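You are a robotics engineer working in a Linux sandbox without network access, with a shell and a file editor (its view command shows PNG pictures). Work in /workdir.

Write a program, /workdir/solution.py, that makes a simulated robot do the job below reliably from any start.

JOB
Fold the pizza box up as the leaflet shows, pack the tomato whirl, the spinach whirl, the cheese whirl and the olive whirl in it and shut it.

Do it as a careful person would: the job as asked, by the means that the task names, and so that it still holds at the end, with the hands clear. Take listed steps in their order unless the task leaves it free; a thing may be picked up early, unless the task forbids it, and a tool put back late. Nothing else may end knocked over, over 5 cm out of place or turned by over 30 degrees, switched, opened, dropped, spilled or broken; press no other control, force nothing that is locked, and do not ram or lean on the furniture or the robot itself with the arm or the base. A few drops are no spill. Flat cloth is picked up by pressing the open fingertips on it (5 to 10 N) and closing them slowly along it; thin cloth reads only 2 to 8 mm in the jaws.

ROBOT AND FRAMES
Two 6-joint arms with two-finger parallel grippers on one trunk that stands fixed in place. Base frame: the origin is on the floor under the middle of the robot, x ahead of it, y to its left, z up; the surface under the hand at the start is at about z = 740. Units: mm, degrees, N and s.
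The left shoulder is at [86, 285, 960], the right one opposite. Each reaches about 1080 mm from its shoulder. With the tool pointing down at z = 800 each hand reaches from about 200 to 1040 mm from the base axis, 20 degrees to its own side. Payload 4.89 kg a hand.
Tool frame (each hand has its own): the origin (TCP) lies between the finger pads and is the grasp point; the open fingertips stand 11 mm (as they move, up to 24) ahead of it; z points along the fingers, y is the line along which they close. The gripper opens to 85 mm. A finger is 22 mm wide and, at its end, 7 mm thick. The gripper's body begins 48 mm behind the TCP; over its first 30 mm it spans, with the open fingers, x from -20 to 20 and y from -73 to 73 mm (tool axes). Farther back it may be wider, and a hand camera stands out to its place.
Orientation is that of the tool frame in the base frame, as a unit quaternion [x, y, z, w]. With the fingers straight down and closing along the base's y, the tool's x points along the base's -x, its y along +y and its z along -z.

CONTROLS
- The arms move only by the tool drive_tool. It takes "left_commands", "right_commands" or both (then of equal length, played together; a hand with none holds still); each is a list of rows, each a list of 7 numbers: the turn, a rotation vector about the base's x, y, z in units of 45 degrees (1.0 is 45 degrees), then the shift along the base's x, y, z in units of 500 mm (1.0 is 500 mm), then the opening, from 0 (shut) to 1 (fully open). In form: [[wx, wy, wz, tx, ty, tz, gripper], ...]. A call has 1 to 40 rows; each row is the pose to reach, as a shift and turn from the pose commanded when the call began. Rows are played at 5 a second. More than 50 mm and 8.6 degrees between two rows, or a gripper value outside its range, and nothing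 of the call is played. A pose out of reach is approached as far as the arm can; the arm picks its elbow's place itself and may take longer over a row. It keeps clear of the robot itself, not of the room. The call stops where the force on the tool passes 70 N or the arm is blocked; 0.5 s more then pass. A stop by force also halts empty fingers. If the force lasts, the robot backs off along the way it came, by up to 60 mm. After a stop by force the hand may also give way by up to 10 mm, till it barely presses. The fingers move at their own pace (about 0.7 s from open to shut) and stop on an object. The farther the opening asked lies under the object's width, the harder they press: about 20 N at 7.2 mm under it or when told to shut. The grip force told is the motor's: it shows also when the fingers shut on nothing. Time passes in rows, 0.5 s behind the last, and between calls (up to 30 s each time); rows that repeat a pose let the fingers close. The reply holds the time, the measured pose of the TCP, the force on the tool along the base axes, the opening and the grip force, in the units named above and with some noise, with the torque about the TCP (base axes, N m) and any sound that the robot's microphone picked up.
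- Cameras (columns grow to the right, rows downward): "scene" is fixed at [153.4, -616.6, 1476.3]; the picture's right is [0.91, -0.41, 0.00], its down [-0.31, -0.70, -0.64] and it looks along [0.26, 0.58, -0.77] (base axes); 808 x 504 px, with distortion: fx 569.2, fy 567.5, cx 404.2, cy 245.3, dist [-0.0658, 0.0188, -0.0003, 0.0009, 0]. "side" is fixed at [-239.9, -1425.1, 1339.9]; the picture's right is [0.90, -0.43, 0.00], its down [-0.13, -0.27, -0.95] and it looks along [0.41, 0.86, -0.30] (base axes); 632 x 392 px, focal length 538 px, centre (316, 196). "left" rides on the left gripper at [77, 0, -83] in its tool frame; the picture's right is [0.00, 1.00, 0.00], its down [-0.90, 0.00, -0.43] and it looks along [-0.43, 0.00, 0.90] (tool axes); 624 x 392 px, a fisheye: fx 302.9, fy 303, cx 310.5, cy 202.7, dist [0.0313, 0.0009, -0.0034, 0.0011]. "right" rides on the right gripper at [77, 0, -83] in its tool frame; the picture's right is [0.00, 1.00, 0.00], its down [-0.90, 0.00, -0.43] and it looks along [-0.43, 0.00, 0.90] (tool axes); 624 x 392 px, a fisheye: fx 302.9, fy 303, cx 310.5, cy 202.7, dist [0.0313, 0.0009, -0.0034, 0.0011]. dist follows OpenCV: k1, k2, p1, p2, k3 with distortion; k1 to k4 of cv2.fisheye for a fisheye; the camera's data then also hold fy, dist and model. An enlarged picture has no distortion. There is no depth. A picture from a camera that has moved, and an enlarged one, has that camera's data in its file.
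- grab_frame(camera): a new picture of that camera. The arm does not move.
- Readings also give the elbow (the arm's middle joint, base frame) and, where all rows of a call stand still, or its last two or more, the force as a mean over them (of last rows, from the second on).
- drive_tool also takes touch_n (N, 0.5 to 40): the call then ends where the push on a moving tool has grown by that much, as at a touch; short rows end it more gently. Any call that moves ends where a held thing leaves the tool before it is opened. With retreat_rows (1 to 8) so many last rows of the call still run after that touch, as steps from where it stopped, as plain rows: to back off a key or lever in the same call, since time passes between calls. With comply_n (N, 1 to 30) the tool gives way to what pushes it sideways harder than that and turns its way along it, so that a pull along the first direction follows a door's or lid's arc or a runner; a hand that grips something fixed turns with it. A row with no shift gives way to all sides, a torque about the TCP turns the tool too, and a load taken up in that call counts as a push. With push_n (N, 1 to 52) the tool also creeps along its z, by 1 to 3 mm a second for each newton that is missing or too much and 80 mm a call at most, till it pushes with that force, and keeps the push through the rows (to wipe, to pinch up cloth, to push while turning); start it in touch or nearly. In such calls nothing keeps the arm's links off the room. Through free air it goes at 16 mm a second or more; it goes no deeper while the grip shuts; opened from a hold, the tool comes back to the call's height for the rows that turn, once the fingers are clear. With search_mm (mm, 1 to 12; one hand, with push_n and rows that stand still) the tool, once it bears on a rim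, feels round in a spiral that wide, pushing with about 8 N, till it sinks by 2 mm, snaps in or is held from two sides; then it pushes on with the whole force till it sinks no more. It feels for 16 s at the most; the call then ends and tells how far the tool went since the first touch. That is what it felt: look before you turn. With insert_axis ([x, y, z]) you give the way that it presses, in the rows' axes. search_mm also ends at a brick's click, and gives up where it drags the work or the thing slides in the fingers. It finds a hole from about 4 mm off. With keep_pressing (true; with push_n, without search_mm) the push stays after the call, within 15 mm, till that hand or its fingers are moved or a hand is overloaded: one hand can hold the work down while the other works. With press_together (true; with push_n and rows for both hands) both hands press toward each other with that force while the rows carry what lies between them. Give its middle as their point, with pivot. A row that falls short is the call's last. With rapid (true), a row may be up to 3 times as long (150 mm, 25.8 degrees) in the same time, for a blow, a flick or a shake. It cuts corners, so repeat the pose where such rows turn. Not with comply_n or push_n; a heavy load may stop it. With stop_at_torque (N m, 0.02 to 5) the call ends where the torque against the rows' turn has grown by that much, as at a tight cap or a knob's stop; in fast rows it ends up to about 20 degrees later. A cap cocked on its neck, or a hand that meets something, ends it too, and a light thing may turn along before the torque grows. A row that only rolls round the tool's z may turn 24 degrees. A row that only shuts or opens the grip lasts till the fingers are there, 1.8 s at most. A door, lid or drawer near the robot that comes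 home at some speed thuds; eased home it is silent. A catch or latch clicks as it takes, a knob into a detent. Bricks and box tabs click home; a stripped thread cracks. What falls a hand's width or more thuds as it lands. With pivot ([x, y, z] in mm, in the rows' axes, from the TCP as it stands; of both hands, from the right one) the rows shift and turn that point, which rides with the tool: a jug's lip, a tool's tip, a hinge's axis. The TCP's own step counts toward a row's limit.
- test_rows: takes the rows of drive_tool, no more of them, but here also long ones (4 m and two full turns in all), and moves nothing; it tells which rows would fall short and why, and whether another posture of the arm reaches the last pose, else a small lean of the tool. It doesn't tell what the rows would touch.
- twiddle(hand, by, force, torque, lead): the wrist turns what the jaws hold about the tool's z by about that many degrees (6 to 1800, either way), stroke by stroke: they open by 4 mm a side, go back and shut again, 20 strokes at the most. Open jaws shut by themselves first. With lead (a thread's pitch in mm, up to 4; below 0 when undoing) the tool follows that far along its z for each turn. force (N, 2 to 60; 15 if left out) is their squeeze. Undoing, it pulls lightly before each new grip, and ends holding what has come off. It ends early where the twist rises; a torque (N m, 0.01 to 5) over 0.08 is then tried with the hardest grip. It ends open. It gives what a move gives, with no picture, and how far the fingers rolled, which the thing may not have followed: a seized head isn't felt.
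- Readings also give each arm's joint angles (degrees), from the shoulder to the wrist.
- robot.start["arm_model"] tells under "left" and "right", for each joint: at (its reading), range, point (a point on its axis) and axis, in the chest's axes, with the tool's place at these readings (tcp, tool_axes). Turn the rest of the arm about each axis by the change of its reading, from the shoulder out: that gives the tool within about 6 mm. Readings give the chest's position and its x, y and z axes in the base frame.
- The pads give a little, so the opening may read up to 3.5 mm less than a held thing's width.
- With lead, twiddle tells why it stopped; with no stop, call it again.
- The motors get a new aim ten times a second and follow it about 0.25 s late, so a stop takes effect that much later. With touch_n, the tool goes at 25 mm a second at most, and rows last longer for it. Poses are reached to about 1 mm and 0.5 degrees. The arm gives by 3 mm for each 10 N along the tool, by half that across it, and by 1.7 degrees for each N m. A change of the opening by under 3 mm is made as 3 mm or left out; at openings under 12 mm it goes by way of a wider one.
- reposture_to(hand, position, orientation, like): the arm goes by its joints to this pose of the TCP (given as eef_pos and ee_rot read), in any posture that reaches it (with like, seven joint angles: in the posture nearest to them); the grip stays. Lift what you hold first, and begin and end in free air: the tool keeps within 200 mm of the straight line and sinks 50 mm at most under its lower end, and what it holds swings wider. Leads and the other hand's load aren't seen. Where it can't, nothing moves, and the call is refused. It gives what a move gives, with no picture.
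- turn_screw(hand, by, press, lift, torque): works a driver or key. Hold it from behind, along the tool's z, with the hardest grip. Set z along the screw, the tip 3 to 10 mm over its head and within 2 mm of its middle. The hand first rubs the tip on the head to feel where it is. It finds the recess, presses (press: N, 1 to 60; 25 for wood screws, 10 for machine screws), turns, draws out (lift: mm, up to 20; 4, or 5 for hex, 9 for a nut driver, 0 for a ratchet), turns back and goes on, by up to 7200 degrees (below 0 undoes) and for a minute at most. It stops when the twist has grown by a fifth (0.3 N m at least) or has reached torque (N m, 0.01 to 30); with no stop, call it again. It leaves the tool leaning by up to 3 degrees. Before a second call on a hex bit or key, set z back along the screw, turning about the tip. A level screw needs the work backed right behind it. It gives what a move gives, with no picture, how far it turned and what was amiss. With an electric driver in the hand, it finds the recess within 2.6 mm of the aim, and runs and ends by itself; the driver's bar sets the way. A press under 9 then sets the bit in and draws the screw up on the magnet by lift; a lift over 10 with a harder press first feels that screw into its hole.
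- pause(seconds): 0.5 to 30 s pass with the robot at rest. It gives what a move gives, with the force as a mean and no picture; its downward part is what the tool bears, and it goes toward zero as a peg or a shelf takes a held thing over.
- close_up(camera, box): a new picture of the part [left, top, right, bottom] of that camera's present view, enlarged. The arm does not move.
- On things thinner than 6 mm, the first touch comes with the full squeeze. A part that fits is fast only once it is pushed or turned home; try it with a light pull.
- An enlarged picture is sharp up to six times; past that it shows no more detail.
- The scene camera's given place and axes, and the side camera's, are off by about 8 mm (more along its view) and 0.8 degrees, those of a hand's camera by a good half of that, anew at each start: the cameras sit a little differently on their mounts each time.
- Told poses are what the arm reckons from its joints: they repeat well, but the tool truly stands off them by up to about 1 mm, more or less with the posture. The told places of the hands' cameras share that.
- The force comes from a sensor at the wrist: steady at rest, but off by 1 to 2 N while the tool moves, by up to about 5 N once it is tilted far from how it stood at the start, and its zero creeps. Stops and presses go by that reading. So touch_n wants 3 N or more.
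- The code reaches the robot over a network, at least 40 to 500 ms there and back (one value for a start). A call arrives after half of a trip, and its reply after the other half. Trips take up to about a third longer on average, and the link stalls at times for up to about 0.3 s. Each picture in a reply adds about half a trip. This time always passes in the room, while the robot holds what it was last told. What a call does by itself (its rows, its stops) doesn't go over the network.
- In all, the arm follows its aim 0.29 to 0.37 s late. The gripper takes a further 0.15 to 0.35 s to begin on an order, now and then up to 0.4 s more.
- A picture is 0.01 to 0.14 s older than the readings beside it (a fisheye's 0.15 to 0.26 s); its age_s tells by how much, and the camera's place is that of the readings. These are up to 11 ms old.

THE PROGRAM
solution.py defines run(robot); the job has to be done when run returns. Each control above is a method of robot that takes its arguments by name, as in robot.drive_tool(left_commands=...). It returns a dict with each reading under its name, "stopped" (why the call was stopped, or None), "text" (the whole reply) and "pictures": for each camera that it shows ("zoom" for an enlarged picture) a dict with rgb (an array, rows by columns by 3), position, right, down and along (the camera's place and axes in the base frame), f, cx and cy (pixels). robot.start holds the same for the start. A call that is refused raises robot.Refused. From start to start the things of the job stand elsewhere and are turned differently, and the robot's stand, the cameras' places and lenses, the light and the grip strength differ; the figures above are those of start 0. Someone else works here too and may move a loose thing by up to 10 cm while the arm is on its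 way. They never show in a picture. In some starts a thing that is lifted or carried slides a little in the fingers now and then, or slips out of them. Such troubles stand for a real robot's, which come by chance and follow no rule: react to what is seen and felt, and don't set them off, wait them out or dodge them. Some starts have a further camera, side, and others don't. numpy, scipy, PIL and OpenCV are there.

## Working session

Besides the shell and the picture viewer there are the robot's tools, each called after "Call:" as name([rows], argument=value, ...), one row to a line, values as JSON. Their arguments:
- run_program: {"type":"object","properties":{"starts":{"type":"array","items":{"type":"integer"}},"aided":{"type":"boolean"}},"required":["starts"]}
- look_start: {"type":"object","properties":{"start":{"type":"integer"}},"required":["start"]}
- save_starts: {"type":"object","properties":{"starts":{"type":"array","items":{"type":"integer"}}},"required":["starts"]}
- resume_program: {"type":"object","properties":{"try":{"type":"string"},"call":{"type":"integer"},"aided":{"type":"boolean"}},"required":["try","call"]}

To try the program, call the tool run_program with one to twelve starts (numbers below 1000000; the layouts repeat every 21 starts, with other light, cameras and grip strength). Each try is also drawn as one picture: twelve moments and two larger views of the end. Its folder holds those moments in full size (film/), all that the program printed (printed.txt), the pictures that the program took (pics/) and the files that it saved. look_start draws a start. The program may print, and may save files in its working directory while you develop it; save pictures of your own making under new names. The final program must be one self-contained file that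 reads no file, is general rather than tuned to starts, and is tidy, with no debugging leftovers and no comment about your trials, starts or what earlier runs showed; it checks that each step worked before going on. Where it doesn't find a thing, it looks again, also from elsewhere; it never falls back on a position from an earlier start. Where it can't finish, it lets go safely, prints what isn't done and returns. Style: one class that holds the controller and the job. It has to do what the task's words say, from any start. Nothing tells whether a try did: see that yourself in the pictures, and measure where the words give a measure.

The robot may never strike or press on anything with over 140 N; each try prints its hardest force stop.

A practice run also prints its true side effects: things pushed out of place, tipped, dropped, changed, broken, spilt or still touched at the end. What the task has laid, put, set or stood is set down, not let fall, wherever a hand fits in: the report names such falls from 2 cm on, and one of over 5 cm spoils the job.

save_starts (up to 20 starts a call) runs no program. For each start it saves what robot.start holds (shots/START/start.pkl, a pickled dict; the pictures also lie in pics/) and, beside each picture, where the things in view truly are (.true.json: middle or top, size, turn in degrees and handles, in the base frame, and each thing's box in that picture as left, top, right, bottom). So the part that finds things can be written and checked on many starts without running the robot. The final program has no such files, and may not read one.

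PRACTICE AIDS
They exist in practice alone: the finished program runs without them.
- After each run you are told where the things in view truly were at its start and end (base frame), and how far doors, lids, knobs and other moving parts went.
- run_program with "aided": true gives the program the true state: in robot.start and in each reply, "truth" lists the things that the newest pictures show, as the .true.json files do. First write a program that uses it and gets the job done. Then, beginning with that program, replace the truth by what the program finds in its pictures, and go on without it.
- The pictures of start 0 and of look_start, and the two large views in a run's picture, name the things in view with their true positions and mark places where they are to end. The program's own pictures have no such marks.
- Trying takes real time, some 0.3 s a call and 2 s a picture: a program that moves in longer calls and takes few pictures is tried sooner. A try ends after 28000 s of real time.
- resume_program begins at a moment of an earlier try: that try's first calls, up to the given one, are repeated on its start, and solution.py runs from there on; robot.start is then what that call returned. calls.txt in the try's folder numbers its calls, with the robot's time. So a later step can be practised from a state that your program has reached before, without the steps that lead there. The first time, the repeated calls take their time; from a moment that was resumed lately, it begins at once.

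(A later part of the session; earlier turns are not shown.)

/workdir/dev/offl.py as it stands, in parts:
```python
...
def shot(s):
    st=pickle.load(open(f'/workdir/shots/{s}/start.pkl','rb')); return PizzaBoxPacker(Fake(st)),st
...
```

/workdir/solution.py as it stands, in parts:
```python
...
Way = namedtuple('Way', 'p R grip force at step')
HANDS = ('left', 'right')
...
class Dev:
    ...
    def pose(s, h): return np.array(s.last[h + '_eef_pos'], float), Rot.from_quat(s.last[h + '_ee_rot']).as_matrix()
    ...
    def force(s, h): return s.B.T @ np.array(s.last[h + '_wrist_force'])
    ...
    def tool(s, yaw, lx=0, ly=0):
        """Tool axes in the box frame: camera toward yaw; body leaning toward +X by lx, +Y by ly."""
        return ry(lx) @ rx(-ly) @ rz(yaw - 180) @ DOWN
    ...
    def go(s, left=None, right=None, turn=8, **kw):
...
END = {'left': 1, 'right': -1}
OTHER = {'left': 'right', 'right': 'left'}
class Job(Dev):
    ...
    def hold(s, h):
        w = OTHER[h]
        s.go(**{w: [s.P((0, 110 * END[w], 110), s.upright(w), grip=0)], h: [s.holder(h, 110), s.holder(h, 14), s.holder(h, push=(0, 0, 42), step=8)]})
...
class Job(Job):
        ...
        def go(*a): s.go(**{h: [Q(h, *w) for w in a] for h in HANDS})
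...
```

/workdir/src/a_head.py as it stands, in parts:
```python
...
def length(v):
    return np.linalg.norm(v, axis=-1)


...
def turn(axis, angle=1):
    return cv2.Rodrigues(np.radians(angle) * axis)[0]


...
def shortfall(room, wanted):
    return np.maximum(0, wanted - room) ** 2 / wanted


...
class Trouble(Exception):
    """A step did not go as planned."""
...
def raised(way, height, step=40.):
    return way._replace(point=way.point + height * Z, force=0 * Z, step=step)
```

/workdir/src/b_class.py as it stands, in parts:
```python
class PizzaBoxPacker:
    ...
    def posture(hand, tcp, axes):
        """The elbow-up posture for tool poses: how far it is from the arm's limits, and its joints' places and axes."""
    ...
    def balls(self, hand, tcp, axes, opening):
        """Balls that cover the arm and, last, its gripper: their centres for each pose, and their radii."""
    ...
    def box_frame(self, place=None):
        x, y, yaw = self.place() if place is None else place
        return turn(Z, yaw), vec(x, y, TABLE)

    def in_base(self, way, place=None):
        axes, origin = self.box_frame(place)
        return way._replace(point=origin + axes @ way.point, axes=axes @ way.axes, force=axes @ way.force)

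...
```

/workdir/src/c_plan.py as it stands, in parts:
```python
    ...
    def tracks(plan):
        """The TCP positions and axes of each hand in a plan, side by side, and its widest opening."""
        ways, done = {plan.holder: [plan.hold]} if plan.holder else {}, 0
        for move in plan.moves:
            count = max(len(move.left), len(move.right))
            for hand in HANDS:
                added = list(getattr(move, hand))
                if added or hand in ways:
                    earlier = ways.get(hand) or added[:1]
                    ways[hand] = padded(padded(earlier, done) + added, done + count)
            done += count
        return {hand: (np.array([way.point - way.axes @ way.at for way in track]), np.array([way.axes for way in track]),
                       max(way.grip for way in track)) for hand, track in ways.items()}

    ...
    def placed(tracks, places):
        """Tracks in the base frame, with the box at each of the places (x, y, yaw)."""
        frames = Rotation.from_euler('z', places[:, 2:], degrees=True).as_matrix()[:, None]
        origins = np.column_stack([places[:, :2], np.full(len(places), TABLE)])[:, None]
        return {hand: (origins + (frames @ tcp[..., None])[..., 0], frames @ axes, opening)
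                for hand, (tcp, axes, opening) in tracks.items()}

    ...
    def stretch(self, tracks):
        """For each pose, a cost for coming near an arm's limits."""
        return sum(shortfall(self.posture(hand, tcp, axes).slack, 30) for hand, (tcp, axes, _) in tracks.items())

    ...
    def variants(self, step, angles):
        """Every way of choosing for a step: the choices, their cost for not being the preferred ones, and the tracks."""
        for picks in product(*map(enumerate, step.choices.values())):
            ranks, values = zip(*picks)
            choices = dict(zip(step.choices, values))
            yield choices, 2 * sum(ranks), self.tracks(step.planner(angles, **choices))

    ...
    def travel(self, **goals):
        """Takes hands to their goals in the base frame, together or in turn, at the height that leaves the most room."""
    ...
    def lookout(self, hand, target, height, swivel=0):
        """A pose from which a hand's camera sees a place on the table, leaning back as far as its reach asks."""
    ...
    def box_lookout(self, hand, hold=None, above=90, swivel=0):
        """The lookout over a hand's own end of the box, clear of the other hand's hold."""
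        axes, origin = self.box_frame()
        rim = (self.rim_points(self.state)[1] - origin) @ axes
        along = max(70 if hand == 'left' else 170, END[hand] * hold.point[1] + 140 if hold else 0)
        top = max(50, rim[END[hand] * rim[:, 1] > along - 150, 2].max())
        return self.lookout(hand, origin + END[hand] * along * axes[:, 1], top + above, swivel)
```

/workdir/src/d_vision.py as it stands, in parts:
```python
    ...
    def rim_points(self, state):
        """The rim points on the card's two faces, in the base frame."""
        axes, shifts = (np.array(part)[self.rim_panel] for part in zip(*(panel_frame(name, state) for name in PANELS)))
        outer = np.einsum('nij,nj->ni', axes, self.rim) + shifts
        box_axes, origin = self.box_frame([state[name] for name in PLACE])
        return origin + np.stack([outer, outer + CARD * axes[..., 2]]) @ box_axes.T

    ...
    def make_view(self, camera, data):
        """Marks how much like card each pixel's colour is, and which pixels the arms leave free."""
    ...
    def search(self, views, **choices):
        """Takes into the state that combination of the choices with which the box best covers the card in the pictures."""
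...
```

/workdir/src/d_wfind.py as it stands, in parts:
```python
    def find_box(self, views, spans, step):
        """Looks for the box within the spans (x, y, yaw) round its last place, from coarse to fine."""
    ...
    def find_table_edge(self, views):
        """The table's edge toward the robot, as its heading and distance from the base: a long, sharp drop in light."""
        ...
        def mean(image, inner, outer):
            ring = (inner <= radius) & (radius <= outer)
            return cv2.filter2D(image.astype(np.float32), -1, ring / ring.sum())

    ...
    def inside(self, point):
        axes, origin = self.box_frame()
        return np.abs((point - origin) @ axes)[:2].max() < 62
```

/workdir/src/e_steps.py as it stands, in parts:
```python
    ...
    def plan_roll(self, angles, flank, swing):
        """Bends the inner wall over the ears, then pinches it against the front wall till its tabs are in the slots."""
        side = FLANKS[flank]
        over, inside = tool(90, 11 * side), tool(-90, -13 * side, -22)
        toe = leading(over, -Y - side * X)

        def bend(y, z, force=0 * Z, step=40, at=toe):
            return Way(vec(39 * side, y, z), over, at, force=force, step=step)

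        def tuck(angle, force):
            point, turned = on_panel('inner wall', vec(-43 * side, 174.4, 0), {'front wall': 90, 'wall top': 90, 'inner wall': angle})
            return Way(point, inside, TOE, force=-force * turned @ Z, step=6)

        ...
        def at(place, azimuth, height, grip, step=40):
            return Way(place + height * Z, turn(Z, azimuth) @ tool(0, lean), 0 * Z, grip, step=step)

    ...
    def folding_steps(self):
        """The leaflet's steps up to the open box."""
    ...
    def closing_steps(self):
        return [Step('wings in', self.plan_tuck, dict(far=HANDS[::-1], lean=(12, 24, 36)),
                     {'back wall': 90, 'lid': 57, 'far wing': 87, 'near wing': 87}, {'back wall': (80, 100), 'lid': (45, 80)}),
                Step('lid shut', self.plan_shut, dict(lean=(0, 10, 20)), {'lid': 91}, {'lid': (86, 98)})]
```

```bash
cd /workdir; sed -i 's/toe = leading(over, -Y - side \* X)/toe = leading(over, -Y - Z)/; s/Way(vec(39 \* side, y, z), over/Way(vec(43 * side, y, z), over/' src/e_steps.py
cat > src/f_job.py <<'EOF'

    # ---------------------------------------------------------------- looking about

    def measure(self, views, changed=()):
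        """Fits the box's place and its bent panels to the pictures, and says whether they show it so."""
        for name in changed:
            self.search(views, **{name: [self.state[name], *range(0, 110, 8)]})
        leeway = {'x': 4, 'y': 4, 'yaw': 2, **{name: 10 if name in changed else 3 for name in PANELS if self.state[name] or name in changed}}
        return self.fit(views, leeway)[0]['all'] > .7

    def locate(self, changed=()):
        """Looks at the box from where the hands are; if it is not where it was, looks for it."""
        before, views = dict(self.state), self.look()
        if self.measure(views, changed):
            return
        self.state = before
        for attempt in range(3):
            self.find_box(views, (120, 120, 30), 40)
            if self.measure(views, changed):
                return
            self.travel(**{hand: self.box_lookout(hand, above=150 + 30 * attempt, swivel=40 * (attempt - 1)) for hand in HANDS})
            views = self.look()
        raise Trouble('the box is not to be seen as it should be')

    def survey(self):
        """Finds the blank, learns how the hand cameras sit on their mounts, and finds the table's edge."""
        first = [self.make_view(camera, data) for camera, data in self.robot.start['pictures'].items() if camera != 'side']
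        for swivels in ((-60, 60, 0), (-40, 70, 15), (-70, 40, -15)):
            self.state.update(x=650., y=-100., yaw=0.)
            self.find_box(first, (300, 420, 60), 60)
            views = []
            for swivel, above in zip(swivels, (170, 130, 90)):
                self.travel(**{hand: self.box_lookout(hand, above=above, swivel=END[hand] * swivel) for hand in HANDS})
                views += self.look()
            self.find_box(views, (20, 20, 6), 20)
            mounts = {(hand, i): 5 if i < 3 else .7 for hand in HANDS for i in range(6)}
            support, _ = self.fit(views, {'x': 15, 'y': 15, 'yaw': 5, **mounts})
            self.table_edge = self.find_table_edge(views)
            if support['all'] > .85 and self.table_edge:
                return
            first = views[-2:] + self.look(['scene'])
        raise Trouble('the blank or the table is not to be seen')

    def seek_whirls(self, names):
        """Looks where the whirls were last seen and then about the table, till the named ones are found."""
        axes, origin = self.box_frame()
        places = [self.whirls[name] for name in names if name in self.whirls][:1]
        places += [origin + axes @ vec(x, y, 0) for x, y in ((0, 340), (-100, 420), (80, 420), (0, 200), (0, 0), (-60, -350))]
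        missing = set(names)
        for place in places:
            hand = min(HANDS, key=lambda hand: length(ARM_BASE[hand] - place) - 60 * END[hand])
            self.travel(**{hand: self.lookout(hand, place, 150)})
            found = self.find_whirls(*self.look([hand]))
            self.whirls.update(found)
            missing -= set(found)
            if not missing:
                return
        raise Trouble(f'not to be seen: {", ".join(sorted(missing))} whirl')

    # ---------------------------------------------------------------- making room

    def best_place(self, steps):
        """The place for the blank from which all steps are best reached, clear of the whirls and the back of the table."""
        heading, distance = self.table_edge
        inward, along, _ = turn(Z, heading).T
        start = self.place()
        grid = np.array(list(product(np.arange(80, 126, 15), np.arange(-150, 151, 15), np.arange(-24, 25, 4))))
        centres = (distance + grid[:, :1]) * inward + (start[:2] @ along[:2] + grid[:, 1:2]) * along
        places = np.column_stack([centres[:, :2], heading + grid[:, 2]])
        cost = (120 - grid[:, 0]) / 10 + np.abs(grid[:, 1]) / 50 + np.abs(grid[:, 2]) / 4

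        def outline(places, points):
            return self.placed({'box': (points, np.eye(3), 0)}, places)['box'][0]

        cost += 5 * shortfall(distance + 265 - (outline(places, self.rim[::3]) @ inward).max(1), 10)
        cost += 5 * shortfall(outline(places, vec(-30, -170, 0)[None])[:, 0] @ inward - distance, 30)
        whirls = np.array(list(self.whirls.values()))
        for t, wanted in ((.3, 60), (.6, 70), (1, 95)):
            gap = self.gap(outline(start + t * (places - start), self.rim[::3]), np.zeros(1), whirls, 0)
            cost += 10 * shortfall(gap, wanted)
        keep = np.argsort(cost)[:400]
        places, cost, angles = places[keep], cost[keep], dict(FLAT)
        for step in steps:
            cost += np.min([rank + self.stretch(self.placed({hand: (tcp[::3], axes[::3], grip) for hand, (tcp, axes, grip) in tracks.items()},
                                                            places)).max(1) for _, rank, tracks in self.variants(step, angles)], 0)
            angles.update(step.leaves)
        return places[cost.argmin()]

    def drag_to(self, goal):
        """Slides the flat blank to its working place."""
        step = Step('drag', self.plan_drag, dict(left_swing=(0, 30, 60), right_swing=(0, 30)))
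        for _ in range(3):
            if (np.abs(goal - self.place()) < (10, 10, 2.5)).all():
                return
            path = np.linspace(self.place(), goal, 7)
            down = step.planner(self.state, **self.choose(step, path)).moves[0]
            self.travel(**{hand: self.in_base(getattr(down, hand)[0]) for hand in HANDS})
            self.locate()
            path = np.linspace(self.place(), goal, 7)
            self.play(down)
            self.go(Move(*([self.in_base(ways[-1]._replace(step=12), place) for place in path] for ways in down[:2])))
            self.state.update(zip(PLACE, goal))
            self.travel(**{hand: self.box_lookout(hand) for hand in HANDS})
            self.locate()

    # ---------------------------------------------------------------- the job

    def take_hold(self, plan):
        """Puts the holding hand down on the box, and looks again, since it may have been moved meanwhile."""
        holder, worker = plan.holder, OTHER[plan.holder]
        for _ in range(3):
            self.travel(**{holder: self.in_base(raised(plan.hold, 100)), worker: self.box_lookout(worker, plan.hold)})
            self.locate()
            before = self.place()
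            self.play(Move(**{holder: [raised(plan.hold, 100), raised(plan.hold, 12), plan.hold]}))
            self.holder, self.hold = holder, plan.hold
            self.locate()
            if self.holder and length(self.place() - before) < 8:
                return
        raise Trouble('the box does not keep still')

    def back_off(self):
        """Lifts both hands straight up, slowly at first."""
        self.holder = self.hold = None
        self.go(Move(*([raised(self.stands[hand], 15, 8), raised(self.stands[hand], 70, 25)] for hand in HANDS)))

    def work(self, step):
        """Does a step, looks at the result, and does it again if need be."""
        for _ in range(3):
            choices = self.choose(step)
            plan = step.planner(self.state, **choices)
            if plan.holder and not (plan.holder == self.holder and np.allclose(plan.hold.point, self.hold.point)
                                    and np.allclose(plan.hold.axes, self.hold.axes)):
                self.take_hold(plan)
                plan = step.planner(self.state, **choices)
            self.travel(**{hand: self.in_base(getattr(plan.moves[0], hand)[0]) for hand in HANDS if getattr(plan.moves[0], hand)})
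            try:
                for move in plan.moves:
                    self.play(move)
            except Trouble as trouble:
                print(f'{step.name}: {trouble}')
                self.back_off()
            self.state.update(step.leaves)
            self.travel(**{hand: self.box_lookout(hand, self.hold) for hand in HANDS if hand != self.holder})
            self.locate(step.leaves)
            if all(low <= self.state[name] <= high for name, (low, high) in step.limits.items()):
                return
        raise Trouble(f'{step.name}: it does not stay as it should')

    def park(self, *hands):
        self.travel(**{hand: Way(PARKED[hand], tool(180)) for hand in hands})

    def pack(self, name):
        """Picks a whirl up and sets it down in its corner of the box."""
        for _ in range(4):
            self.seek_whirls([name])
            axes, origin = self.box_frame()
            source = (self.whirls[name] - origin) @ axes
            others = np.array([(place - origin) @ axes for other, place in self.whirls.items() if other != name])
            azimuths = np.arange(90, 271, 15)
            fingers = source + 45 * np.array([[turn(Z, azimuth) @ (side * Y) for side in (1, -1)] for azimuth in azimuths])
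            free = np.minimum(self.gap(fingers, np.zeros(1), others, 0), 62) - np.abs(azimuths - 180) / 30
            step = Step(name, partial(self.plan_whirl, source, SPOTS[name]),
                        dict(hand=HANDS, azimuth=azimuths[np.argsort(-free)[:4]], lean=(0, 10, 20), turned=(45, -45)))
            choices = self.choose(step)
            hand = choices['hand']
            moves = step.planner(self.state, **choices).moves
            self.travel(**{hand: self.in_base(getattr(moves[0], hand)[0]), OTHER[hand]: Way(PARKED[OTHER[hand]], tool(180))})
            for move in moves:
                try:
                    self.play(move)
                except Trouble as trouble:
                    print(f'{name} whirl: {trouble}')
            self.travel(**{hand: self.lookout(hand, origin, 150)})
            found = self.find_whirls(*self.look([hand]), height=13)
            self.whirls.update(found)
            if name in found and self.inside(found[name]):
                return
        raise Trouble(f'the {name} whirl is not in the box')

    def do_job(self):
        folding, closing = self.folding_steps(), self.closing_steps()
        self.survey()
        self.seek_whirls(SPIRALS)
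        self.drag_to(self.best_place(folding + closing))
        for step in folding:
            self.work(step)
        for name in SPIRALS:
            self.pack(name)
        self.travel(**{hand: self.box_lookout(hand) for hand in HANDS})
        self.locate()
        for step in closing:
            self.work(step)
        self.park(*HANDS)


def run(robot):
    PizzaBoxPacker(robot).do_job()
EOF
cat > src/z_dev.py <<'EOF'


np.set_printoptions(precision=1, suppress=True, linewidth=250)
TRUE_NAMES = {n: 'pizza box ' + n.replace('far', 'left').replace('near', 'right').replace('wing', 'lid wing').replace('flap', 'lid flap') for n in PANELS}
SHORT = {n: ''.join(w[0] for w in n.split()) if ' ' in n else n[:3] for n in PANELS}
PIV = {'front wall': (0, 86.5), 'back wall': (0, -86.5), 'left side': (81.5, 0), 'right side': (-81.5, 0), 'pizza box': (0, 0)}


class Dev(PizzaBoxPacker):
    truth, verbose, calls, only = [], True, 0, None

    def call(self, control, **arguments):
        reply = super().call(control, **arguments)
        self.calls += 1
        if reply.get('truth'): self.truth = reply['truth']
        if control == 'grab_frame': self.seen_truth.update({t['name']: t for t in reply.get('truth') or []})
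        odd = [l for l in reply['text'].split('\n') if l and not l.startswith(('left_', 'right_', 'time_s', 'chest', 'stops so')) and 'joints allow' not in l]
        if odd and control == 'drive_tool': print('   >>', ' '.join(odd)[:260])
        return reply

    def true_state(self, things):
        now = {t['name']: t for t in things}
        state = {n: now[k]['now'] for n, k in TRUE_NAMES.items() if k in now and 'now' in now[k]}
        now = {k.replace('pizza box ', ''): t for k, t in now.items()}
        a, b = [q for n, q in PIV.items() if n in now], [now[n].get('pivot', now[n]['centre'])[:2] for n in PIV if n in now]
        if len(a) >= 3:
            a, b = np.array(a, float), np.array(b, float); am, bm = a.mean(0), b.mean(0)
            H = (a - am).T @ (b - bm); yaw = np.degrees(np.arctan2(H[0, 1] - H[1, 0], H[0, 0] + H[1, 1]))
            state['place'] = vec(*(bm - turn(Z, yaw)[:2, :2] @ am), yaw)
        return state

    def look(self, cameras=HANDS):
        self.seen_truth = {}
        views = super().look(cameras)
        self.pictures = getattr(self, 'pictures', []) + [(self.calls - len(views) + i + 1, v.camera) for i, v in enumerate(views)]
        self.save()
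        return views

    def save(self):
        import pickle
        self.notes = getattr(self, 'notes', {})
        self.notes[self.calls] = dict(state=dict(self.state), truth=dict(self.seen_truth), reading={k: v for k, v in self.reading.items() if k.startswith(HANDS)},
                                      grey=dict(self.grey), whirls=dict(self.whirls), edge=self.table_edge, aimed=dict(self.aimed),
                                      stands={h: tuple(w) for h, w in self.stands.items()}, holder=self.holder, hold=self.hold and tuple(self.hold))
        pickle.dump(self.notes, open('notes.pkl', 'wb'))

    def fit(self, views, leeway):
        result = super().fit(views, leeway)
        true = self.true_state(self.seen_truth.values())
        print(' fit#%d %.2f' % (self.calls, result[0]['all']), self.place(), 'err', self.place() - true['place'] if 'place' in true else '',
              ' '.join('%s=%.0f/%s' % (SHORT[n], self.state[n], '%.0f' % true[n] if n in true else '?') for n in PANELS
                       if abs(self.state[n]) > 1 or abs(true.get(n, 0)) > 1), 't%.0f' % self.reading['time_s'])
        self.save()
        return result

    def find_whirls(self, view, height=20):
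        found = super().find_whirls(view, height)
        print(' whirls#%d' % self.calls, *('%s %s' % (n, (p - self.seen_truth[n + ' whirl']['centre'])[:2] if n + ' whirl' in self.seen_truth else p[:2]) for n, p in found.items()))
        return found

    def play(self, move):
        before = self.true_state(self.truth)
        try:
            super().play(move)
        finally:
            if self.verbose:
                axes, origin = self.box_frame(); out = []; true = self.true_state(self.truth)
                for hand in HANDS:
                    if getattr(move, hand):
                        way = getattr(move, hand)[-1]; p, R = self.pose(hand)
                        out += [hand[0], (p + R @ way.at - origin) @ axes - way.point, self.force(hand) @ axes]
                        if way.grip or self.stands[hand].grip or way.at[2] < 20: out += ['o%.1f g%.1f' % (self.reading[hand + '_opening'], self.reading[hand + '_grip_force'])]
                print('  #%d' % self.calls, *out, ' '.join('%s=%.0f' % (SHORT[n], true[n]) for n in PANELS if n in true and abs(true[n] - before.get(n, 0)) > 2),
                      self.place() - true['place'] if 'place' in true else '')

    def choose(self, step, places=None):
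        choices = super().choose(step, places)
        print('STEP', step.name, '#%d' % self.calls, *('%s=%s' % kv for kv in choices.items()), 't%.0f' % self.reading['time_s'])
        return choices

    def best_place(self, steps):
        place = super().best_place(steps)
        print('edge', vec(*self.table_edge), 'place', place, 'mounts', *(vec(*(self.state[h, i] for i in range(6))) for h in HANDS))
        return place


def run(robot):
    Dev(robot).do_job()
EOF
cat > build.sh <<'EOF'
#!/bin/bash
# ./build.sh -> final; ./build.sh dev [extra.py] -> with logging
cd /workdir
if [ "$1" = dev ]; then shift; cat src/[a-y]_*.py src/z_dev.py "$@" > solution.py; else cat src/[a-y]_*.py > solution.py; fi
python3 -m py_compile solution.py && wc -l solution.py
EOF
chmod +x build.sh; ./build.sh dev
cat > dev/t12.py <<'EOF'
exec(open('/workdir/dev/offl.py').read())
EDGES=[280,280,580,530,380,380,480,530,580,480,480,530,580,580,480,680,580,530,630,580,530]
def setup(s):
    j,st=shot(s); T=truth(s); b=T['pizza box']
    j.state.update(x=b['centre'][0],y=b['centre'][1],yaw=b['yaw']%360-180); j.table_edge=(-45 if s in (7,11) else 0,EDGES[s])
    j.whirls={n:vec(*T[n+' whirl']['centre'][:2],TABLE) for n in SPIRALS}
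    return j
if __name__=='__main__':
  for s in map(int,sys.argv[1:]) if sys.argv[1:] else range(21):
    j=setup(s); t=time.time(); steps=j.folding_steps()+j.closing_steps(); p0=j.place(); p=j.best_place(steps); t=time.time()-t
    j.state.update(zip(PLACE,p)); o=[]
    gapw=j.gap(j.rim_points(j.state)[0],np.zeros(1),np.array(list(j.whirls.values())),0)
    for step in steps:
        c=j.choose(step); tr=j.placed(j.tracks(step.planner(j.state,**c)),p[None])
        r=min(j.posture(h,*tr[h][:2]).slack.min() for h in tr); g=j.gap(*j.balls('left',*tr['left']),*j.balls('right',*tr['right'])).min()
        if r<25 or (g<15 and step.name!='inner wall') or g<0 or any(v!=list(step.choices[k])[0] for k,v in c.items()): o.append('%s(%s)%.0f/%.0f'%(step.name,','.join(str(v)[:2] for v in c.values()),r,g))
        j.state.update(step.leaves)
    print(s,p0,p,'w%.0f %.1fs'%(gapw,t),*o)
EOF
python3 dev/t12.py
```

```text
1094 solution.pyTraceback (most recent call last):
  File "/workdir/dev/t12.py", line 10, in <module>
    j=setup(s); t=time.time(); steps=j.folding_steps()+j.closing_steps(); p0=j.place(); p=j.best_place(steps); t=time.time()-t
                                                                                          ~~~~~~~~~~~~^^^^^^^
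  File "src", line 892, in best_place
  File "src", line 322, in stretch
ValueError: operands could not be broadcast together with shapes (400,12) (400,13) 
```

```bash
cd /workdir; sed -i 's/if plan.holder else {}, 0$/if plan.holder else {}, 1/' src/c_plan.py; wc -l src/*; python3 dev/t12.py
```

```text
  159 src/a_head.py
  127 src/b_class.py
  100 src/c_plan.py
  150 src/d_vision.py
   61 src/d_wfind.py
  211 src/e_steps.py
  198 src/f_job.py
   88 src/z_dev.py
 1094 total
0 [422. -52. -10.] [ 360. -112.   12.] w146 1.9s near back ear(0,0)20/79 inner wall(ne,0)125/0 back wall(fa,0,0)248/115 near wing(ri,30,0)11/65 lid(fa,0)187/86 wings in(le,36)-49/120
1 [536. -57.   6.] [390.   3.   4.] w98 1.2s lid(fa,0)131/86
2 [733.  12.  12.] [690.  12.   0.] w117 1.3s wings in(ri,36)39/120
3 [777. -61.  -2.] [655. -46.   0.] w155 1.2s
4 [592.  -2.  16.] [505.  13.   0.] w178 1.2s
5 [621. -59.  -4.] [505.   1.   0.] w102 1.4s
6 [736. -52.  10.] [605. -67.   0.] w103 2.1s
7 [ 703. -394.  -25.] [ 575.2 -287.4  -33. ] w107 1.5s far side(ri,0,0)82/33 far front ear(20,0)39/75 inner wall(ne,0)11/0 far wing(ri,0,30)34/49 near wing(ri,0,30)22/28 flap(ri,0,30)34/32 lid(fa,0)150/86
8 [749. 106.  -4.] [690.  46.   0.] w225 1.7s wings in(ri,36)27/120
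9 [653. -74.  33.] [605. -74.   0.] w165 2.1s
10 [784. -76.  -2.] [605. -91.   0.] w101 2.1s
11 [ 622. -404.  -49.] [ 572.2 -290.5  -33. ] w87 2.2s far side(ri,0,0)82/33 far front ear(20,0)38/75 inner wall(ne,0)11/0 far wing(ri,0,30)32/49 near wing(ri,0,30)18/28 flap(ri,0,30)32/32 lid(fa,0)150/86
12 [721. -32.  25.] [675. -17.   0.] w108 2.1s wings in(ri,24)32/108
13 [784.  66.   2.] [690.  36.   0.] w128 2.2s wings in(ri,36)31/120
14 [681. -12. -29.] [605. -27.   0.] w97 1.6s
15 [842. -36.  -2.] [760. -81.  -8.] w118 1.8s far side(ri,15,0)32/46 far front ear(10,0)27/77 inner wall(ne,0)39/0 far wing(ri,0,30)35/49 near wing(ri,0,30)35/28 flap(ri,0,30)35/32 wings in(ri,36)24/120
16 [759.   5.   5.] [675. -10.   0.] w149 1.8s wings in(ri,24)30/108
17 [837. -73. -42.] [ 655. -133.    0.] w102 1.5s far side(ri,0,0)111/33 wings in(ri,24)82/70
18 [809.  62. -14.] [710. -13.   0.] w168 1.7s far side(le,15,0)28/46 wings in(ri,36)28/120
19 [761.  21. -19.] [690.  21.   0.] w109 1.2s wings in(ri,36)36/120
20 [801.  52. -13.] [655. -38.   0.] w130 1.5s
```

```bash
cd /workdir; ./build.sh dev
```

```text
1094 solution.py
```

Call:
run_program(starts=[5,15,7], aided=true)

```text
start 5: the program crashed; ended at 277 s after 124 calls; force stops 3, the hardest at 70 N; side effects: none; picture: runs/041_start5/film.png
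truly, at the start (base frame, mm): pizza box middle [621.0, -59.0, 741.0], turned 176.0 degrees; tomato whirl middle [577.0, 349.0, 761.0], turned 125.0 degrees; pizza box inside top [621.0, -61.0, 743.0], turned 176.0 degrees; spinach whirl middle [626.0, 279.0, 761.0], turned -165.0 degrees; cheese whirl middle [651.0, 401.0, 761.0], turned -95.0 degrees; olive whirl middle [700.0, 330.0, 761.0], turned -25.0 degrees; cooling board middle [638.0, 340.0, 745.0], turned 125.0 degrees; pizza box right side middle [516.0, -52.0, 741.0], turned to 0.0 degrees (shut 90.0, open 0.0); pizza box right back ear middle [509.0, -162.0, 741.0], turned to 0.0 degrees (shut 90.0, open 0.0); pizza box back wall middle [614.0, -170.0, 741.0], turned to -0.0 degrees (shut 90.0, open 0.0); pizza box right front ear middle [524.0, 60.0, 741.0], turned to -0.0 degrees (shut 90.0, open 0.0); pizza box front wall middle [629.0, 51.0, 741.0], turned to -0.0 degrees (shut 90.0, open 0.0); pizza box wall top middle [631.0, 78.0, 741.0], turned to -0.0 degrees (shut 90.0, open 0.0); pizza box left side middle [727.0, -67.0, 741.0], turned to 0.0 degrees (shut 90.0, open 0.0); pizza box inner wall middle [633.0, 105.0, 741.0], turned to 0.0 degrees (shut 90.0, open 0.0); pizza box left back ear middle [719.0, -177.0, 741.0], turned to 0.0 degrees (shut 90.0, open 0.0)
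truly, at the end (base frame, mm): pizza box middle [508.0, -2.0, 741.0], turned -180.0 degrees; tomato whirl middle [577.0, 349.0, 761.0], turned 125.0 degrees; pizza box inside top [508.0, -4.0, 743.0], turned -180.0 degrees; spinach whirl middle [626.0, 279.0, 761.0], turned -165.0 degrees; cheese whirl middle [651.0, 401.0, 761.0], turned -95.0 degrees; olive whirl middle [700.0, 330.0, 761.0], turned -25.0 degrees; pizza box right front ear middle [449.0, 85.0, 772.0], turned to 81.2 degrees (shut 90.0, open 0.0); pizza box lid middle [509.0, -218.0, 742.0], turned to -0.1 degrees (shut 90.0, open 0.0); pizza box right back ear middle [448.0, -88.0, 771.0], turned to 85.2 degrees (shut 90.0, open 0.0); pizza box left front ear middle [567.0, 86.0, 771.0], turned to 81.2 degrees (shut 90.0, open 0.0); pizza box back wall middle [509.0, -113.0, 742.0], turned to 0.1 degrees (shut 90.0, open 0.0); pizza box left back ear middle [569.0, -87.0, 771.0], turned to 85.2 degrees (shut 90.0, open 0.0); pizza box right lid wing middle [413.0, -222.0, 742.0], turned to 0.2 degrees (shut 90.0, open 0.0); pizza box front wall middle [508.0, 109.0, 742.0], turned to 0.0 degrees (shut 90.0, open 0.0); pizza box right side middle [421.0, -2.0, 765.0], turned to 76.7 degrees (shut 90.0, open 0.0); pizza box wall top middle [508.0, 136.0, 742.0], turned to -0.0 degrees (shut 90.0, open 0.0)
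truly, parts that move: pizza box right side turns from 90 (shut) to 0 (open) degrees: 0 at the start, 0 to 134.8 on the way, 76.7 at the end; pizza box right back ear turns from 90 (shut) to 0 (open) degrees: 0 at the start, -1.2 to 145.9 on the way, 85.2 at the end; pizza box back wall turns from 90 (shut) to 0 (open) degrees: -0 at the start, -0.2 to 0.4 on the way, 0.1 at the end; pizza box right front ear turns from 90 (shut) to 0 (open) degrees: -0 at the start, -1.2 to 139.5 on the way, 81.2 at the end; pizza box front wall turns from 90 (shut) to 0 (open) degrees: -0 at the start, -0 to 0.2 on the way, 0 at the end; pizza box wall top turns from 90 (shut) to 0 (open) degrees: -0 at the start, -0 to 0.7 on the way, -0 at the end; pizza box left side turns from 90 (shut) to 0 (open) degrees: 0 at the start, 0 to 135.8 on the way, 77.5 at the end; pizza box inner wall turns from 90 (shut) to 0 (open) degrees: 0 at the start, 0 to 0 on the way, -0 at the end
 nfe=84/81 nbe=88/85 t234
STEP front wall #98 flank=near lean=0 swing=0 t234
 fit#101 0.96 [506.5  -2.2   0. ] err [-0.7 -0.6 -0.2] fw=3/0 fs=79/78 ffe=82/81 fbe=90/85 ns=78/77 nfe=83/81 nbe=88/85 t238
  #102 r [-0.9  0.2 -0. ] [-5.2  0.1 51.8]  [-0.7 -0.4  0. ]
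 fit#104 0.88 [506.9  -2.1  -0.2] err [-0.3 -0.3 -0.2] fw=4/0 fs=76/78 ffe=82/81 fbe=90/85 ns=78/77 nfe=83/81 nbe=88/85 t242
  #106 l [-1.2  0.3  0.2] [-2.5  1.5  7.5]  [-0.5 -0.5 -0.5]
   >> stopped in row 4 (left hand): the force on the tool passed its limit at 70 N (the readings are from after the stop); the commanded pose is now the measured one
  #107 l [ -2.4  84.  -84.7] [ 0.4 -0.7  2. ]  [-0.5 -0.3 -0.3]
front wall: stopped in row 4 (left hand): the force on the tool passed its limit at 70 N (the readings are from after the stop); the commanded pose is now the measured one
 fit#111 0.98 [507.9  -2.   -0.1] err [ 0.3 -0.3 -0.4] fs=78/? ffe=81/81 fbe=90/85 ns=77/77 nfe=83/81 nbe=87/85 t256
STEP front wall #111 flank=near lean=0 swing=0 t256
 fit#114 0.96 [506.8  -2.3   0. ] err [-0.8 -0.5 -0.1] fw=3/0 fs=79/78 ffe=80/81 fbe=90/85 ns=79/77 nfe=83/81 nbe=87/85 t260
  #115 r [-0.8 -0.5 -0.1] [-5.4 -0.7 52.7]  [-1.  -0.5  0. ]
 fit#117 0.81 [507.7  -2.1  -0.1] err [-0.1 -0.3 -0.1] fw=5/0 fs=77/78 ffe=80/81 fbe=90/85 ns=78/77 nfe=83/81 nbe=87/85 t264
  #119 l [-1.2  0.3  0.3] [-1.5 -0.8  6. ]  [-0.1 -0.3 -0.1]
   >> stopped in row 3 (left hand): the force on the tool passed its limit at 70 N (the readings are from after the stop); the commanded pose is now the measured one
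  #120 l [ -5.4  83.6 -84.7] [-1.3 -0.2  4.9]  [-0.5 -0.3 -0.1]
front wall: stopped in row 3 (left hand): the force on the tool passed its limit at 70 N (the readings are from after the stop); the commanded pose is now the measured one
 fit#124 0.98 [508.3  -2.1  -0.1] err [-0.  -0.2 -0.3] fs=78/? ffe=80/81 fbe=90/85 ns=77/77 nfe=83/81 nbe=87/85 t277
Traceback (most recent call last):
  File "solution.py", line 1094, in run
    Dev(robot).do_job()
    ~~~~~~~~~~~~~~~~~^^
  File "solution.py", line 995, in do_job
    self.work(step)
    ~~~~~~~~~^^^^^^
  File "solution.py", line 956, in work
    raise Trouble(f'{step.name}: it does not stay as it should')
<run_path>.Trouble: front wall: it does not stay as it should

start 15: the program crashed; ended at 454 s after 161 calls; force stops 0; side effects: none; picture: runs/041_start15/film.png
truly, at the start (base frame, mm): pizza box middle [842.0, -36.0, 741.0], turned 178.0 degrees; tomato whirl middle [840.0, 342.0, 761.0], turned 32.0 degrees; pizza box inside top [842.0, -37.0, 743.0], turned 178.0 degrees; spinach whirl middle [767.0, 296.0, 761.0], turned 102.0 degrees; cheese whirl middle [888.0, 266.0, 761.0], turned 172.0 degrees; olive whirl middle [815.0, 220.0, 761.0], turned -118.0 degrees; pizza box right back ear middle [733.0, -142.0, 741.0], turned to 0.0 degrees (shut 90.0, open 0.0); pizza box right side middle [736.0, -32.0, 741.0], turned to 0.0 degrees (shut 90.0, open 0.0); pizza box right lid wing middle [739.0, -252.0, 741.0], turned to 0.0 degrees (shut 90.0, open 0.0); cooling board middle [828.0, 281.0, 745.0], turned 32.0 degrees; pizza box right front ear middle [740.0, 80.0, 741.0], turned to -0.0 degrees (shut 90.0, open 0.0); pizza box back wall middle [838.0, -146.0, 741.0], turned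 to -0.0 degrees (shut 90.0, open 0.0); pizza box lid middle [834.0, -252.0, 741.0], turned to 0.0 degrees (shut 90.0, open 0.0)
truly, at the end (base frame, mm): pizza box middle [784.0, -126.0, 742.0], turned 174.0 degrees; tomato whirl middle [840.0, 342.0, 761.0], turned 32.0 degrees; pizza box inside top [784.0, -128.0, 743.0], turned 174.0 degrees; spinach whirl middle [767.0, 296.0, 761.0], turned 102.0 degrees; cheese whirl middle [888.0, 266.0, 761.0], turned 172.0 degrees; olive whirl middle [815.0, 220.0, 761.0], turned -118.0 degrees; pizza box right front ear middle [736.0, -33.0, 770.0], turned to 80.4 degrees (shut 90.0, open 0.0); pizza box inner wall middle [797.0, 1.0, 783.0], turned to 57.6 degrees (shut 90.0, open 0.0); pizza box wall top middle [798.0, 8.0, 758.0], turned to 38.0 degrees (shut 90.0, open 0.0); pizza box front wall middle [795.0, -17.0, 748.0], turned to 16.4 degrees (shut 90.0, open 0.0); pizza box left front ear middle [850.0, -44.0, 770.0], turned to 79.7 degrees (shut 90.0, open 0.0); pizza box right side middle [699.0, -117.0, 765.0], turned to 79.4 degrees (shut 90.0, open 0.0); pizza box right back ear middle [716.0, -205.0, 770.0], turned to 84.6 degrees (shut 90.0, open 0.0); pizza box lid middle [763.0, -341.0, 741.0], turned to 0.1 degrees (shut 90.0, open 0.0); pizza box back wall middle [773.0, -236.0, 742.0], turned to -0.1 degrees (shut 90.0, open 0.0); pizza box left back ear middle [835.0, -217.0, 770.0], turned to 85.1 degrees (shut 90.0, open 0.0)
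truly, parts that move: pizza box right back ear turns from 90 (shut) to 0 (open) degrees: 0 at the start, -1.5 to 145.1 on the way, 84.6 at the end; pizza box right side turns from 90 (shut) to 0 (open) degrees: 0 at the start, 0 to 135 on the way, 79.4 at the end; pizza box right lid wing turns from 90 (shut) to 0 (open) degrees: 0 at the start, 0 to 0.2 on the way, 0.1 at the end; pizza box right front ear turns from 90 (shut) to 0 (open) degrees: -0 at the start, -1.5 to 137.9 on the way, 80.4 at the end; pizza box back wall turns from 90 (shut) to 0 (open) degrees: -0 at the start, -1.2 to 0.5 on the way, -0.1 at the end; pizza box lid turns from 90 (shut) to 0 (open) degrees: 0 at the start, -0.5 to 0.2 on the way, 0.1 at the end; pizza box front wall turns from 90 (shut) to 0 (open) degrees: -0 at the start, -0 to 95.1 on the way, 16.4 at the end; pizza box wall top turns from 90 (shut) to 0 (open) degrees: -0 at the start, -0 to 71.3 on the way, 38 at the end
70 fs=82 ffe=67 [ 1.5 23.3 -0.5]
  #137 l [ 0.6  3.8 -0.8] [-0.4 20.9 27.7] r [ 0.1 -1.8  0.8] [ -1.  -16.6   0.9] wt=52 iw=66 [ 1.5 22.7 -0.5]
  #138 l [ -3.3   0.4 -22.4] [0.6 1.5 2.2] r [ 0.3  0.5 -0.7] [-0.   0.3 -0.8] fw=4 iw=83 fs=79 ffe=75 [-4.9 46.1 -5.6]
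inner wall: the left hand met something
 fit#142 0.31 [767.  -82.5  -4.4] err [-4.4 44.1 -2.7] fw=85/22 wt=91/40 iw=90/59 fs=78/? ffe=79/75 fbe=87/85 ns=92/80 nfe=86/80 nbe=88/85 t400
 fit#142 0.95 [ 771.4 -126.1   -1.8] err [ 0.   0.5 -0.1] fw=29/22 wt=8/40 iw=87/59 fs=77/? ffe=80/75 fbe=87/85 ns=80/80 nfe=84/80 nbe=88/85 t400
STEP inner wall #142 flank=near swing=0 t400
 fit#145 0.96 [ 771.1 -127.3   -1.8] err [-0.3 -0.7 -0.1] fw=28/22 wt=8/40 iw=87/59 fs=80/79 ffe=78/75 fbe=87/85 ns=80/80 nfe=84/80 nbe=88/85 t410
  #146 r [-2.5 -0.  -0.5] [-5.1  0.8 48.1]  [-0.4 -0.1  0.1]
 fit#148 0.93 [ 770.2 -127.5   -1.7] err [-1.3 -0.3  0.2] fw=26/? wt=9/40 iw=88/59 fs=78/79 ffe=76/75 fbe=87/85 ns=81/80 nfe=84/80 nbe=88/85 t415
  #150 l [ 0.2 -0.2 -0.7] [-0.3  0.7 -0.2] ffe=75 [-1.2 -0.5  0.2]
  #151 l [-0.  -1.  -3.2] [0.3 1.1 0.5]  [-1.4 -0.5  0.2]
  #152 l [-0.5 -0.2 -2.8] [ 0.8  0.7 -0.1]  [-1.4 -0.5  0.2]
  #153 r [-1.   0.4 -2.6] [-0.2  0.1  0.3]  [-0.2 -0.1  0. ]
  #154 l [ 0.6 -1.5 -2.7] [-0.   3.6  2.2] fw=19 fs=84 ffe=78 [-9.4 -0.3  2.6]
  #155 l [-1.3 -4.4 -4.8] [-0.7  4.2  6.5] r [-0.4  5.7  0.2] [ 0.1 -0.4 -0.3] fw=15 fs=90 ffe=81 [-12.4   0.1   3.1]
  #156 l [  0.5  -0.3 -10.2] [ 0.1 14.2  9. ] r [-0.2  1.1 -1.2] [ -0.5 -12.8  -6. ] fw=8 [-13.8  -1.5   4.1]
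  #157 l [ -2.    0.3 -14.7] [-0.5  1.1 15.4] r [-0.5  0.2 -0.2] [-0.5  0.2 -0.6] fw=1 [-14.   -1.5   3.9]
  #158 l [ 0.3  0.1 -0.4] [ 0.5  0.6 -0.1] r [ 0.1  0.6 -0.6] [-0.1  0.2 -0.6] fw=16 fs=79 [-14.   -1.5   3.9]
 fit#161 0.96 [ 783.6 -126.2   -5.7] err [-0.6 -0.2 -0. ] fw=24/16 wt=3/38 iw=87/58 fs=78/? ffe=79/80 fbe=87/85 ns=80/79 nfe=84/80 nbe=88/85 t453
Traceback (most recent call last):
  File "solution.py", line 1094, in run
    Dev(robot).do_job()
    ~~~~~~~~~~~~~~~~~^^
  File "solution.py", line 995, in do_job
    self.work(step)
    ~~~~~~~~~^^^^^^
  File "solution.py", line 956, in work
    raise Trouble(f'{step.name}: it does not stay as it should')
<run_path>.Trouble: inner wall: it does not stay as it should

start 7: the program crashed; ended at 397 s after 156 calls; force stops 0; side effects: none; picture: runs/041_start7/film.png
truly, at the start (base frame, mm): pizza box middle [703.0, -394.0, 741.0], turned 155.0 degrees; tomato whirl middle [935.0, -159.0, 761.0], turned -77.0 degrees; pizza box inside top [702.0, -396.0, 743.0], turned 155.0 degrees; spinach whirl middle [915.0, -75.0, 761.0], turned -7.0 degrees; cheese whirl middle [847.0, -180.0, 761.0], turned 63.0 degrees; olive whirl middle [827.0, -96.0, 761.0], turned 133.0 degrees; pizza box right back ear middle [560.0, -449.0, 741.0], turned to 0.0 degrees (shut 90.0, open 0.0); pizza box right side middle [607.0, -349.0, 741.0], turned to 0.0 degrees (shut 90.0, open 0.0); pizza box right lid wing middle [522.0, -552.0, 741.0], turned to 0.0 degrees (shut 90.0, open 0.0); pizza box back wall middle [655.0, -495.0, 741.0], turned to -0.0 degrees (shut 90.0, open 0.0); pizza box lid middle [610.0, -590.0, 741.0], turned to 0.0 degrees (shut 90.0, open 0.0); pizza box right front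 ear middle [655.0, -248.0, 741.0], turned to -0.0 degrees (shut 90.0, open 0.0); pizza box left back ear middle [751.0, -539.0, 741.0], turned to 0.0 degrees (shut 90.0, open 0.0); pizza box lid flap middle [567.0, -681.0, 741.0], turned to 0.0 degrees (shut 90.0, open 0.0); pizza box front wall middle [750.0, -294.0, 741.0], turned to -0.0 degrees (shut 90.0, open 0.0); pizza box left lid wing middle [695.0, -634.0, 741.0], turned to 0.0 degrees (shut 90.0, open 0.0)
truly, at the end (base frame, mm): pizza box middle [582.0, -313.0, 742.0], turned 154.0 degrees; tomato whirl middle [935.0, -159.0, 761.0], turned -77.0 degrees; pizza box inside top [581.0, -315.0, 743.0], turned 154.0 degrees; spinach whirl middle [915.0, -75.0, 761.0], turned -7.0 degrees; cheese whirl middle [847.0, -180.0, 761.0], turned 63.0 degrees; olive whirl middle [827.0, -96.0, 761.0], turned 133.0 degrees; pizza box inner wall middle [627.0, -222.0, 797.0], turned to 54.6 degrees (shut 90.0, open 0.0); pizza box wall top middle [635.0, -206.0, 779.0], turned to 42.2 degrees (shut 90.0, open 0.0); pizza box right front ear middle [569.0, -210.0, 770.0], turned to 81.7 degrees (shut 90.0, open 0.0); pizza box front wall middle [628.0, -221.0, 759.0], turned to 45.6 degrees (shut 90.0, open 0.0); pizza box left front ear middle [672.0, -260.0, 770.0], turned to 81.3 degrees (shut 90.0, open 0.0); pizza box right back ear middle [491.0, -363.0, 770.0], turned to 87.5 degrees (shut 90.0, open 0.0); pizza box lid middle [486.0, -507.0, 741.0], turned to 0.1 degrees (shut 90.0, open 0.0); pizza box right side middle [505.0, -275.0, 765.0], turned to 79.6 degrees (shut 90.0, open 0.0); pizza box back wall middle [533.0, -413.0, 742.0], turned to -0.1 degrees (shut 90.0, open 0.0); pizza box right lid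 wing middle [399.0, -468.0, 742.0], turned to 0.2 degrees (shut 90.0, open 0.0)
truly, parts that move: pizza box right back ear turns from 90 (shut) to 0 (open) degrees: 0 at the start, -1.5 to 149.8 on the way, 87.5 at the end; pizza box right side turns from 90 (shut) to 0 (open) degrees: 0 at the start, 0 to 135 on the way, 79.6 at the end; pizza box right lid wing turns from 90 (shut) to 0 (open) degrees: 0 at the start, 0 to 0.3 on the way, 0.2 at the end; pizza box back wall turns from 90 (shut) to 0 (open) degrees: -0 at the start, -0.3 to 0.7 on the way, -0.1 at the end; pizza box lid turns from 90 (shut) to 0 (open) degrees: 0 at the start, -0.7 to 0.3 on the way, 0.1 at the end; pizza box right front ear turns from 90 (shut) to 0 (open) degrees: -0 at the start, -1.5 to 139.8 on the way, 81.7 at the end; pizza box left back ear turns from 90 (shut) to 0 (open) degrees: 0 at the start, -2.5 to 144 on the way, 83.9 at the end; pizza box lid flap turns from 90 (shut) to 0 (open) degrees: 0 at the start, 0 to 0.3 on the way, 0.3 at the end
7 ns=90 nfe=88 [-1.   7.6 -3.1]
  #132 l [ 1.3 -0.5 -1.3] [-2.1 13.  24.2] r [-0.1  2.1  3.1] [ -4.8 -10.    7.1] wt=58 iw=66 [-1.6  7.8 -3.2]
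  #133 l [ 0.9 -0.9 -0.5] [ 2.8 -0.7 38.1] r [-0.5  0.2  0.5] [-1.   0.7  0.1] wt=51 iw=73 [-1.6  8.  -3.1]
  #134 l [ 1.2 -0.  -1.1] [-0.1 -0.8 -0.3] r [ 0.7  0.3 -0.3] [-0.9  0.7  0.6] fw=46 wt=42 iw=55 fs=80 ffe=81 ns=80 nfe=82 [-1.2  7.6 -3.2]
 fit#137 0.97 [ 578.9 -305.3  -29.8] err [-1.6 -0.4 -0.1] fw=49/46 wt=19/42 iw=77/55 fs=74/? ffe=82/81 fbe=88/? ns=81/80 nfe=83/82 nbe=89/88 t351
STEP inner wall #137 flank=near swing=0 t351
 fit#140 0.97 [ 579.2 -306.   -30. ] err [-1.2 -1.2 -0.3] fw=49/46 wt=19/42 iw=77/55 fs=82/80 ffe=82/81 fbe=87/84 ns=81/80 nfe=83/82 nbe=90/88 t356
  #141 r [-1.  -0.2 -0.3] [-2.   1.7 47.8]  [-1.2 -1.3 -0.3]
 fit#143 0.82 [ 579.4 -305.9  -30. ] err [-1.  -1.2 -0.3] fw=49/? wt=20/42 iw=78/55 fs=79/80 ffe=82/81 fbe=87/84 ns=80/80 nfe=83/82 nbe=90/88 t360
  #145 l [ 0.2 -0.4 -0.6] [ 0.1 -0.6  0.3] ffe=81 [-1.  -0.9 -0.5]
  #146 l [-1.1 -1.5 -3.7] [ 0.2 -0.7 -0.2]  [-1.  -0.9 -0.5]
  #147 l [-0.6 -0.3 -2.9] [-0.  -0.9  0.2]  [-1.  -0.9 -0.5]
  #148 r [ 0.6 -0.2 -2. ] [-0.9  0.4  1. ]  [-0.2 -0.9 -0.5]
  #149 l [0.6 1.4 4.6] [-0.7  3.8 14.1] wt=49 iw=62 nfe=84 [-0.4 -0.1 -0.2]
  #150 l [ 0.4 -0.6  3.1] [ 0.2  8.6 20.7] r [-0.5  2.3  2.4] [-4.8 -7.4  5.6] fw=43 wt=62 fs=90 ffe=88 ns=90 nfe=89 [-2.2  6.7 -3.2]
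  #151 l [ 0.7 -1.4 -1.7] [-1.9  9.7 26.4] r [-0.4  2.4  2.6] [-0.8 -6.7  4.6] wt=53 iw=72 [-2.8  7.7 -3.6]
  #152 l [ 0.2 -1.2 -0.5] [ 0.5 -2.  39.3] r [-0.5  0.2  0.2] [0.1 0.4 0.7] wt=50 iw=75 ffe=89 nfe=91 [-2.8  7.7 -3.6]
  #153 l [ 0.   0.2 -1. ] [-0.3 -1.3  0. ] r [ 0.4  0.1 -0.6] [-0.2  0.9  1. ] fw=46 wt=42 iw=55 fs=80 ffe=81 ns=80 nfe=82 [-2.4  7.5 -3.6]
 fit#156 0.97 [ 580.4 -313.8  -26.5] err [-1.4 -0.4 -0. ] fw=48/46 wt=24/42 iw=72/55 fs=77/? ffe=83/81 fbe=87/? ns=81/80 nfe=83/82 nbe=90/88 t396
Traceback (most recent call last):
  File "solution.py", line 1094, in run
    Dev(robot).do_job()
    ~~~~~~~~~~~~~~~~~^^
  File "solution.py", line 995, in do_job
    self.work(step)
    ~~~~~~~~~^^^^^^
  File "solution.py", line 956, in work
    raise Trouble(f'{step.name}: it does not stay as it should')
<run_path>.Trouble: inner wall: it does not stay as it should
```

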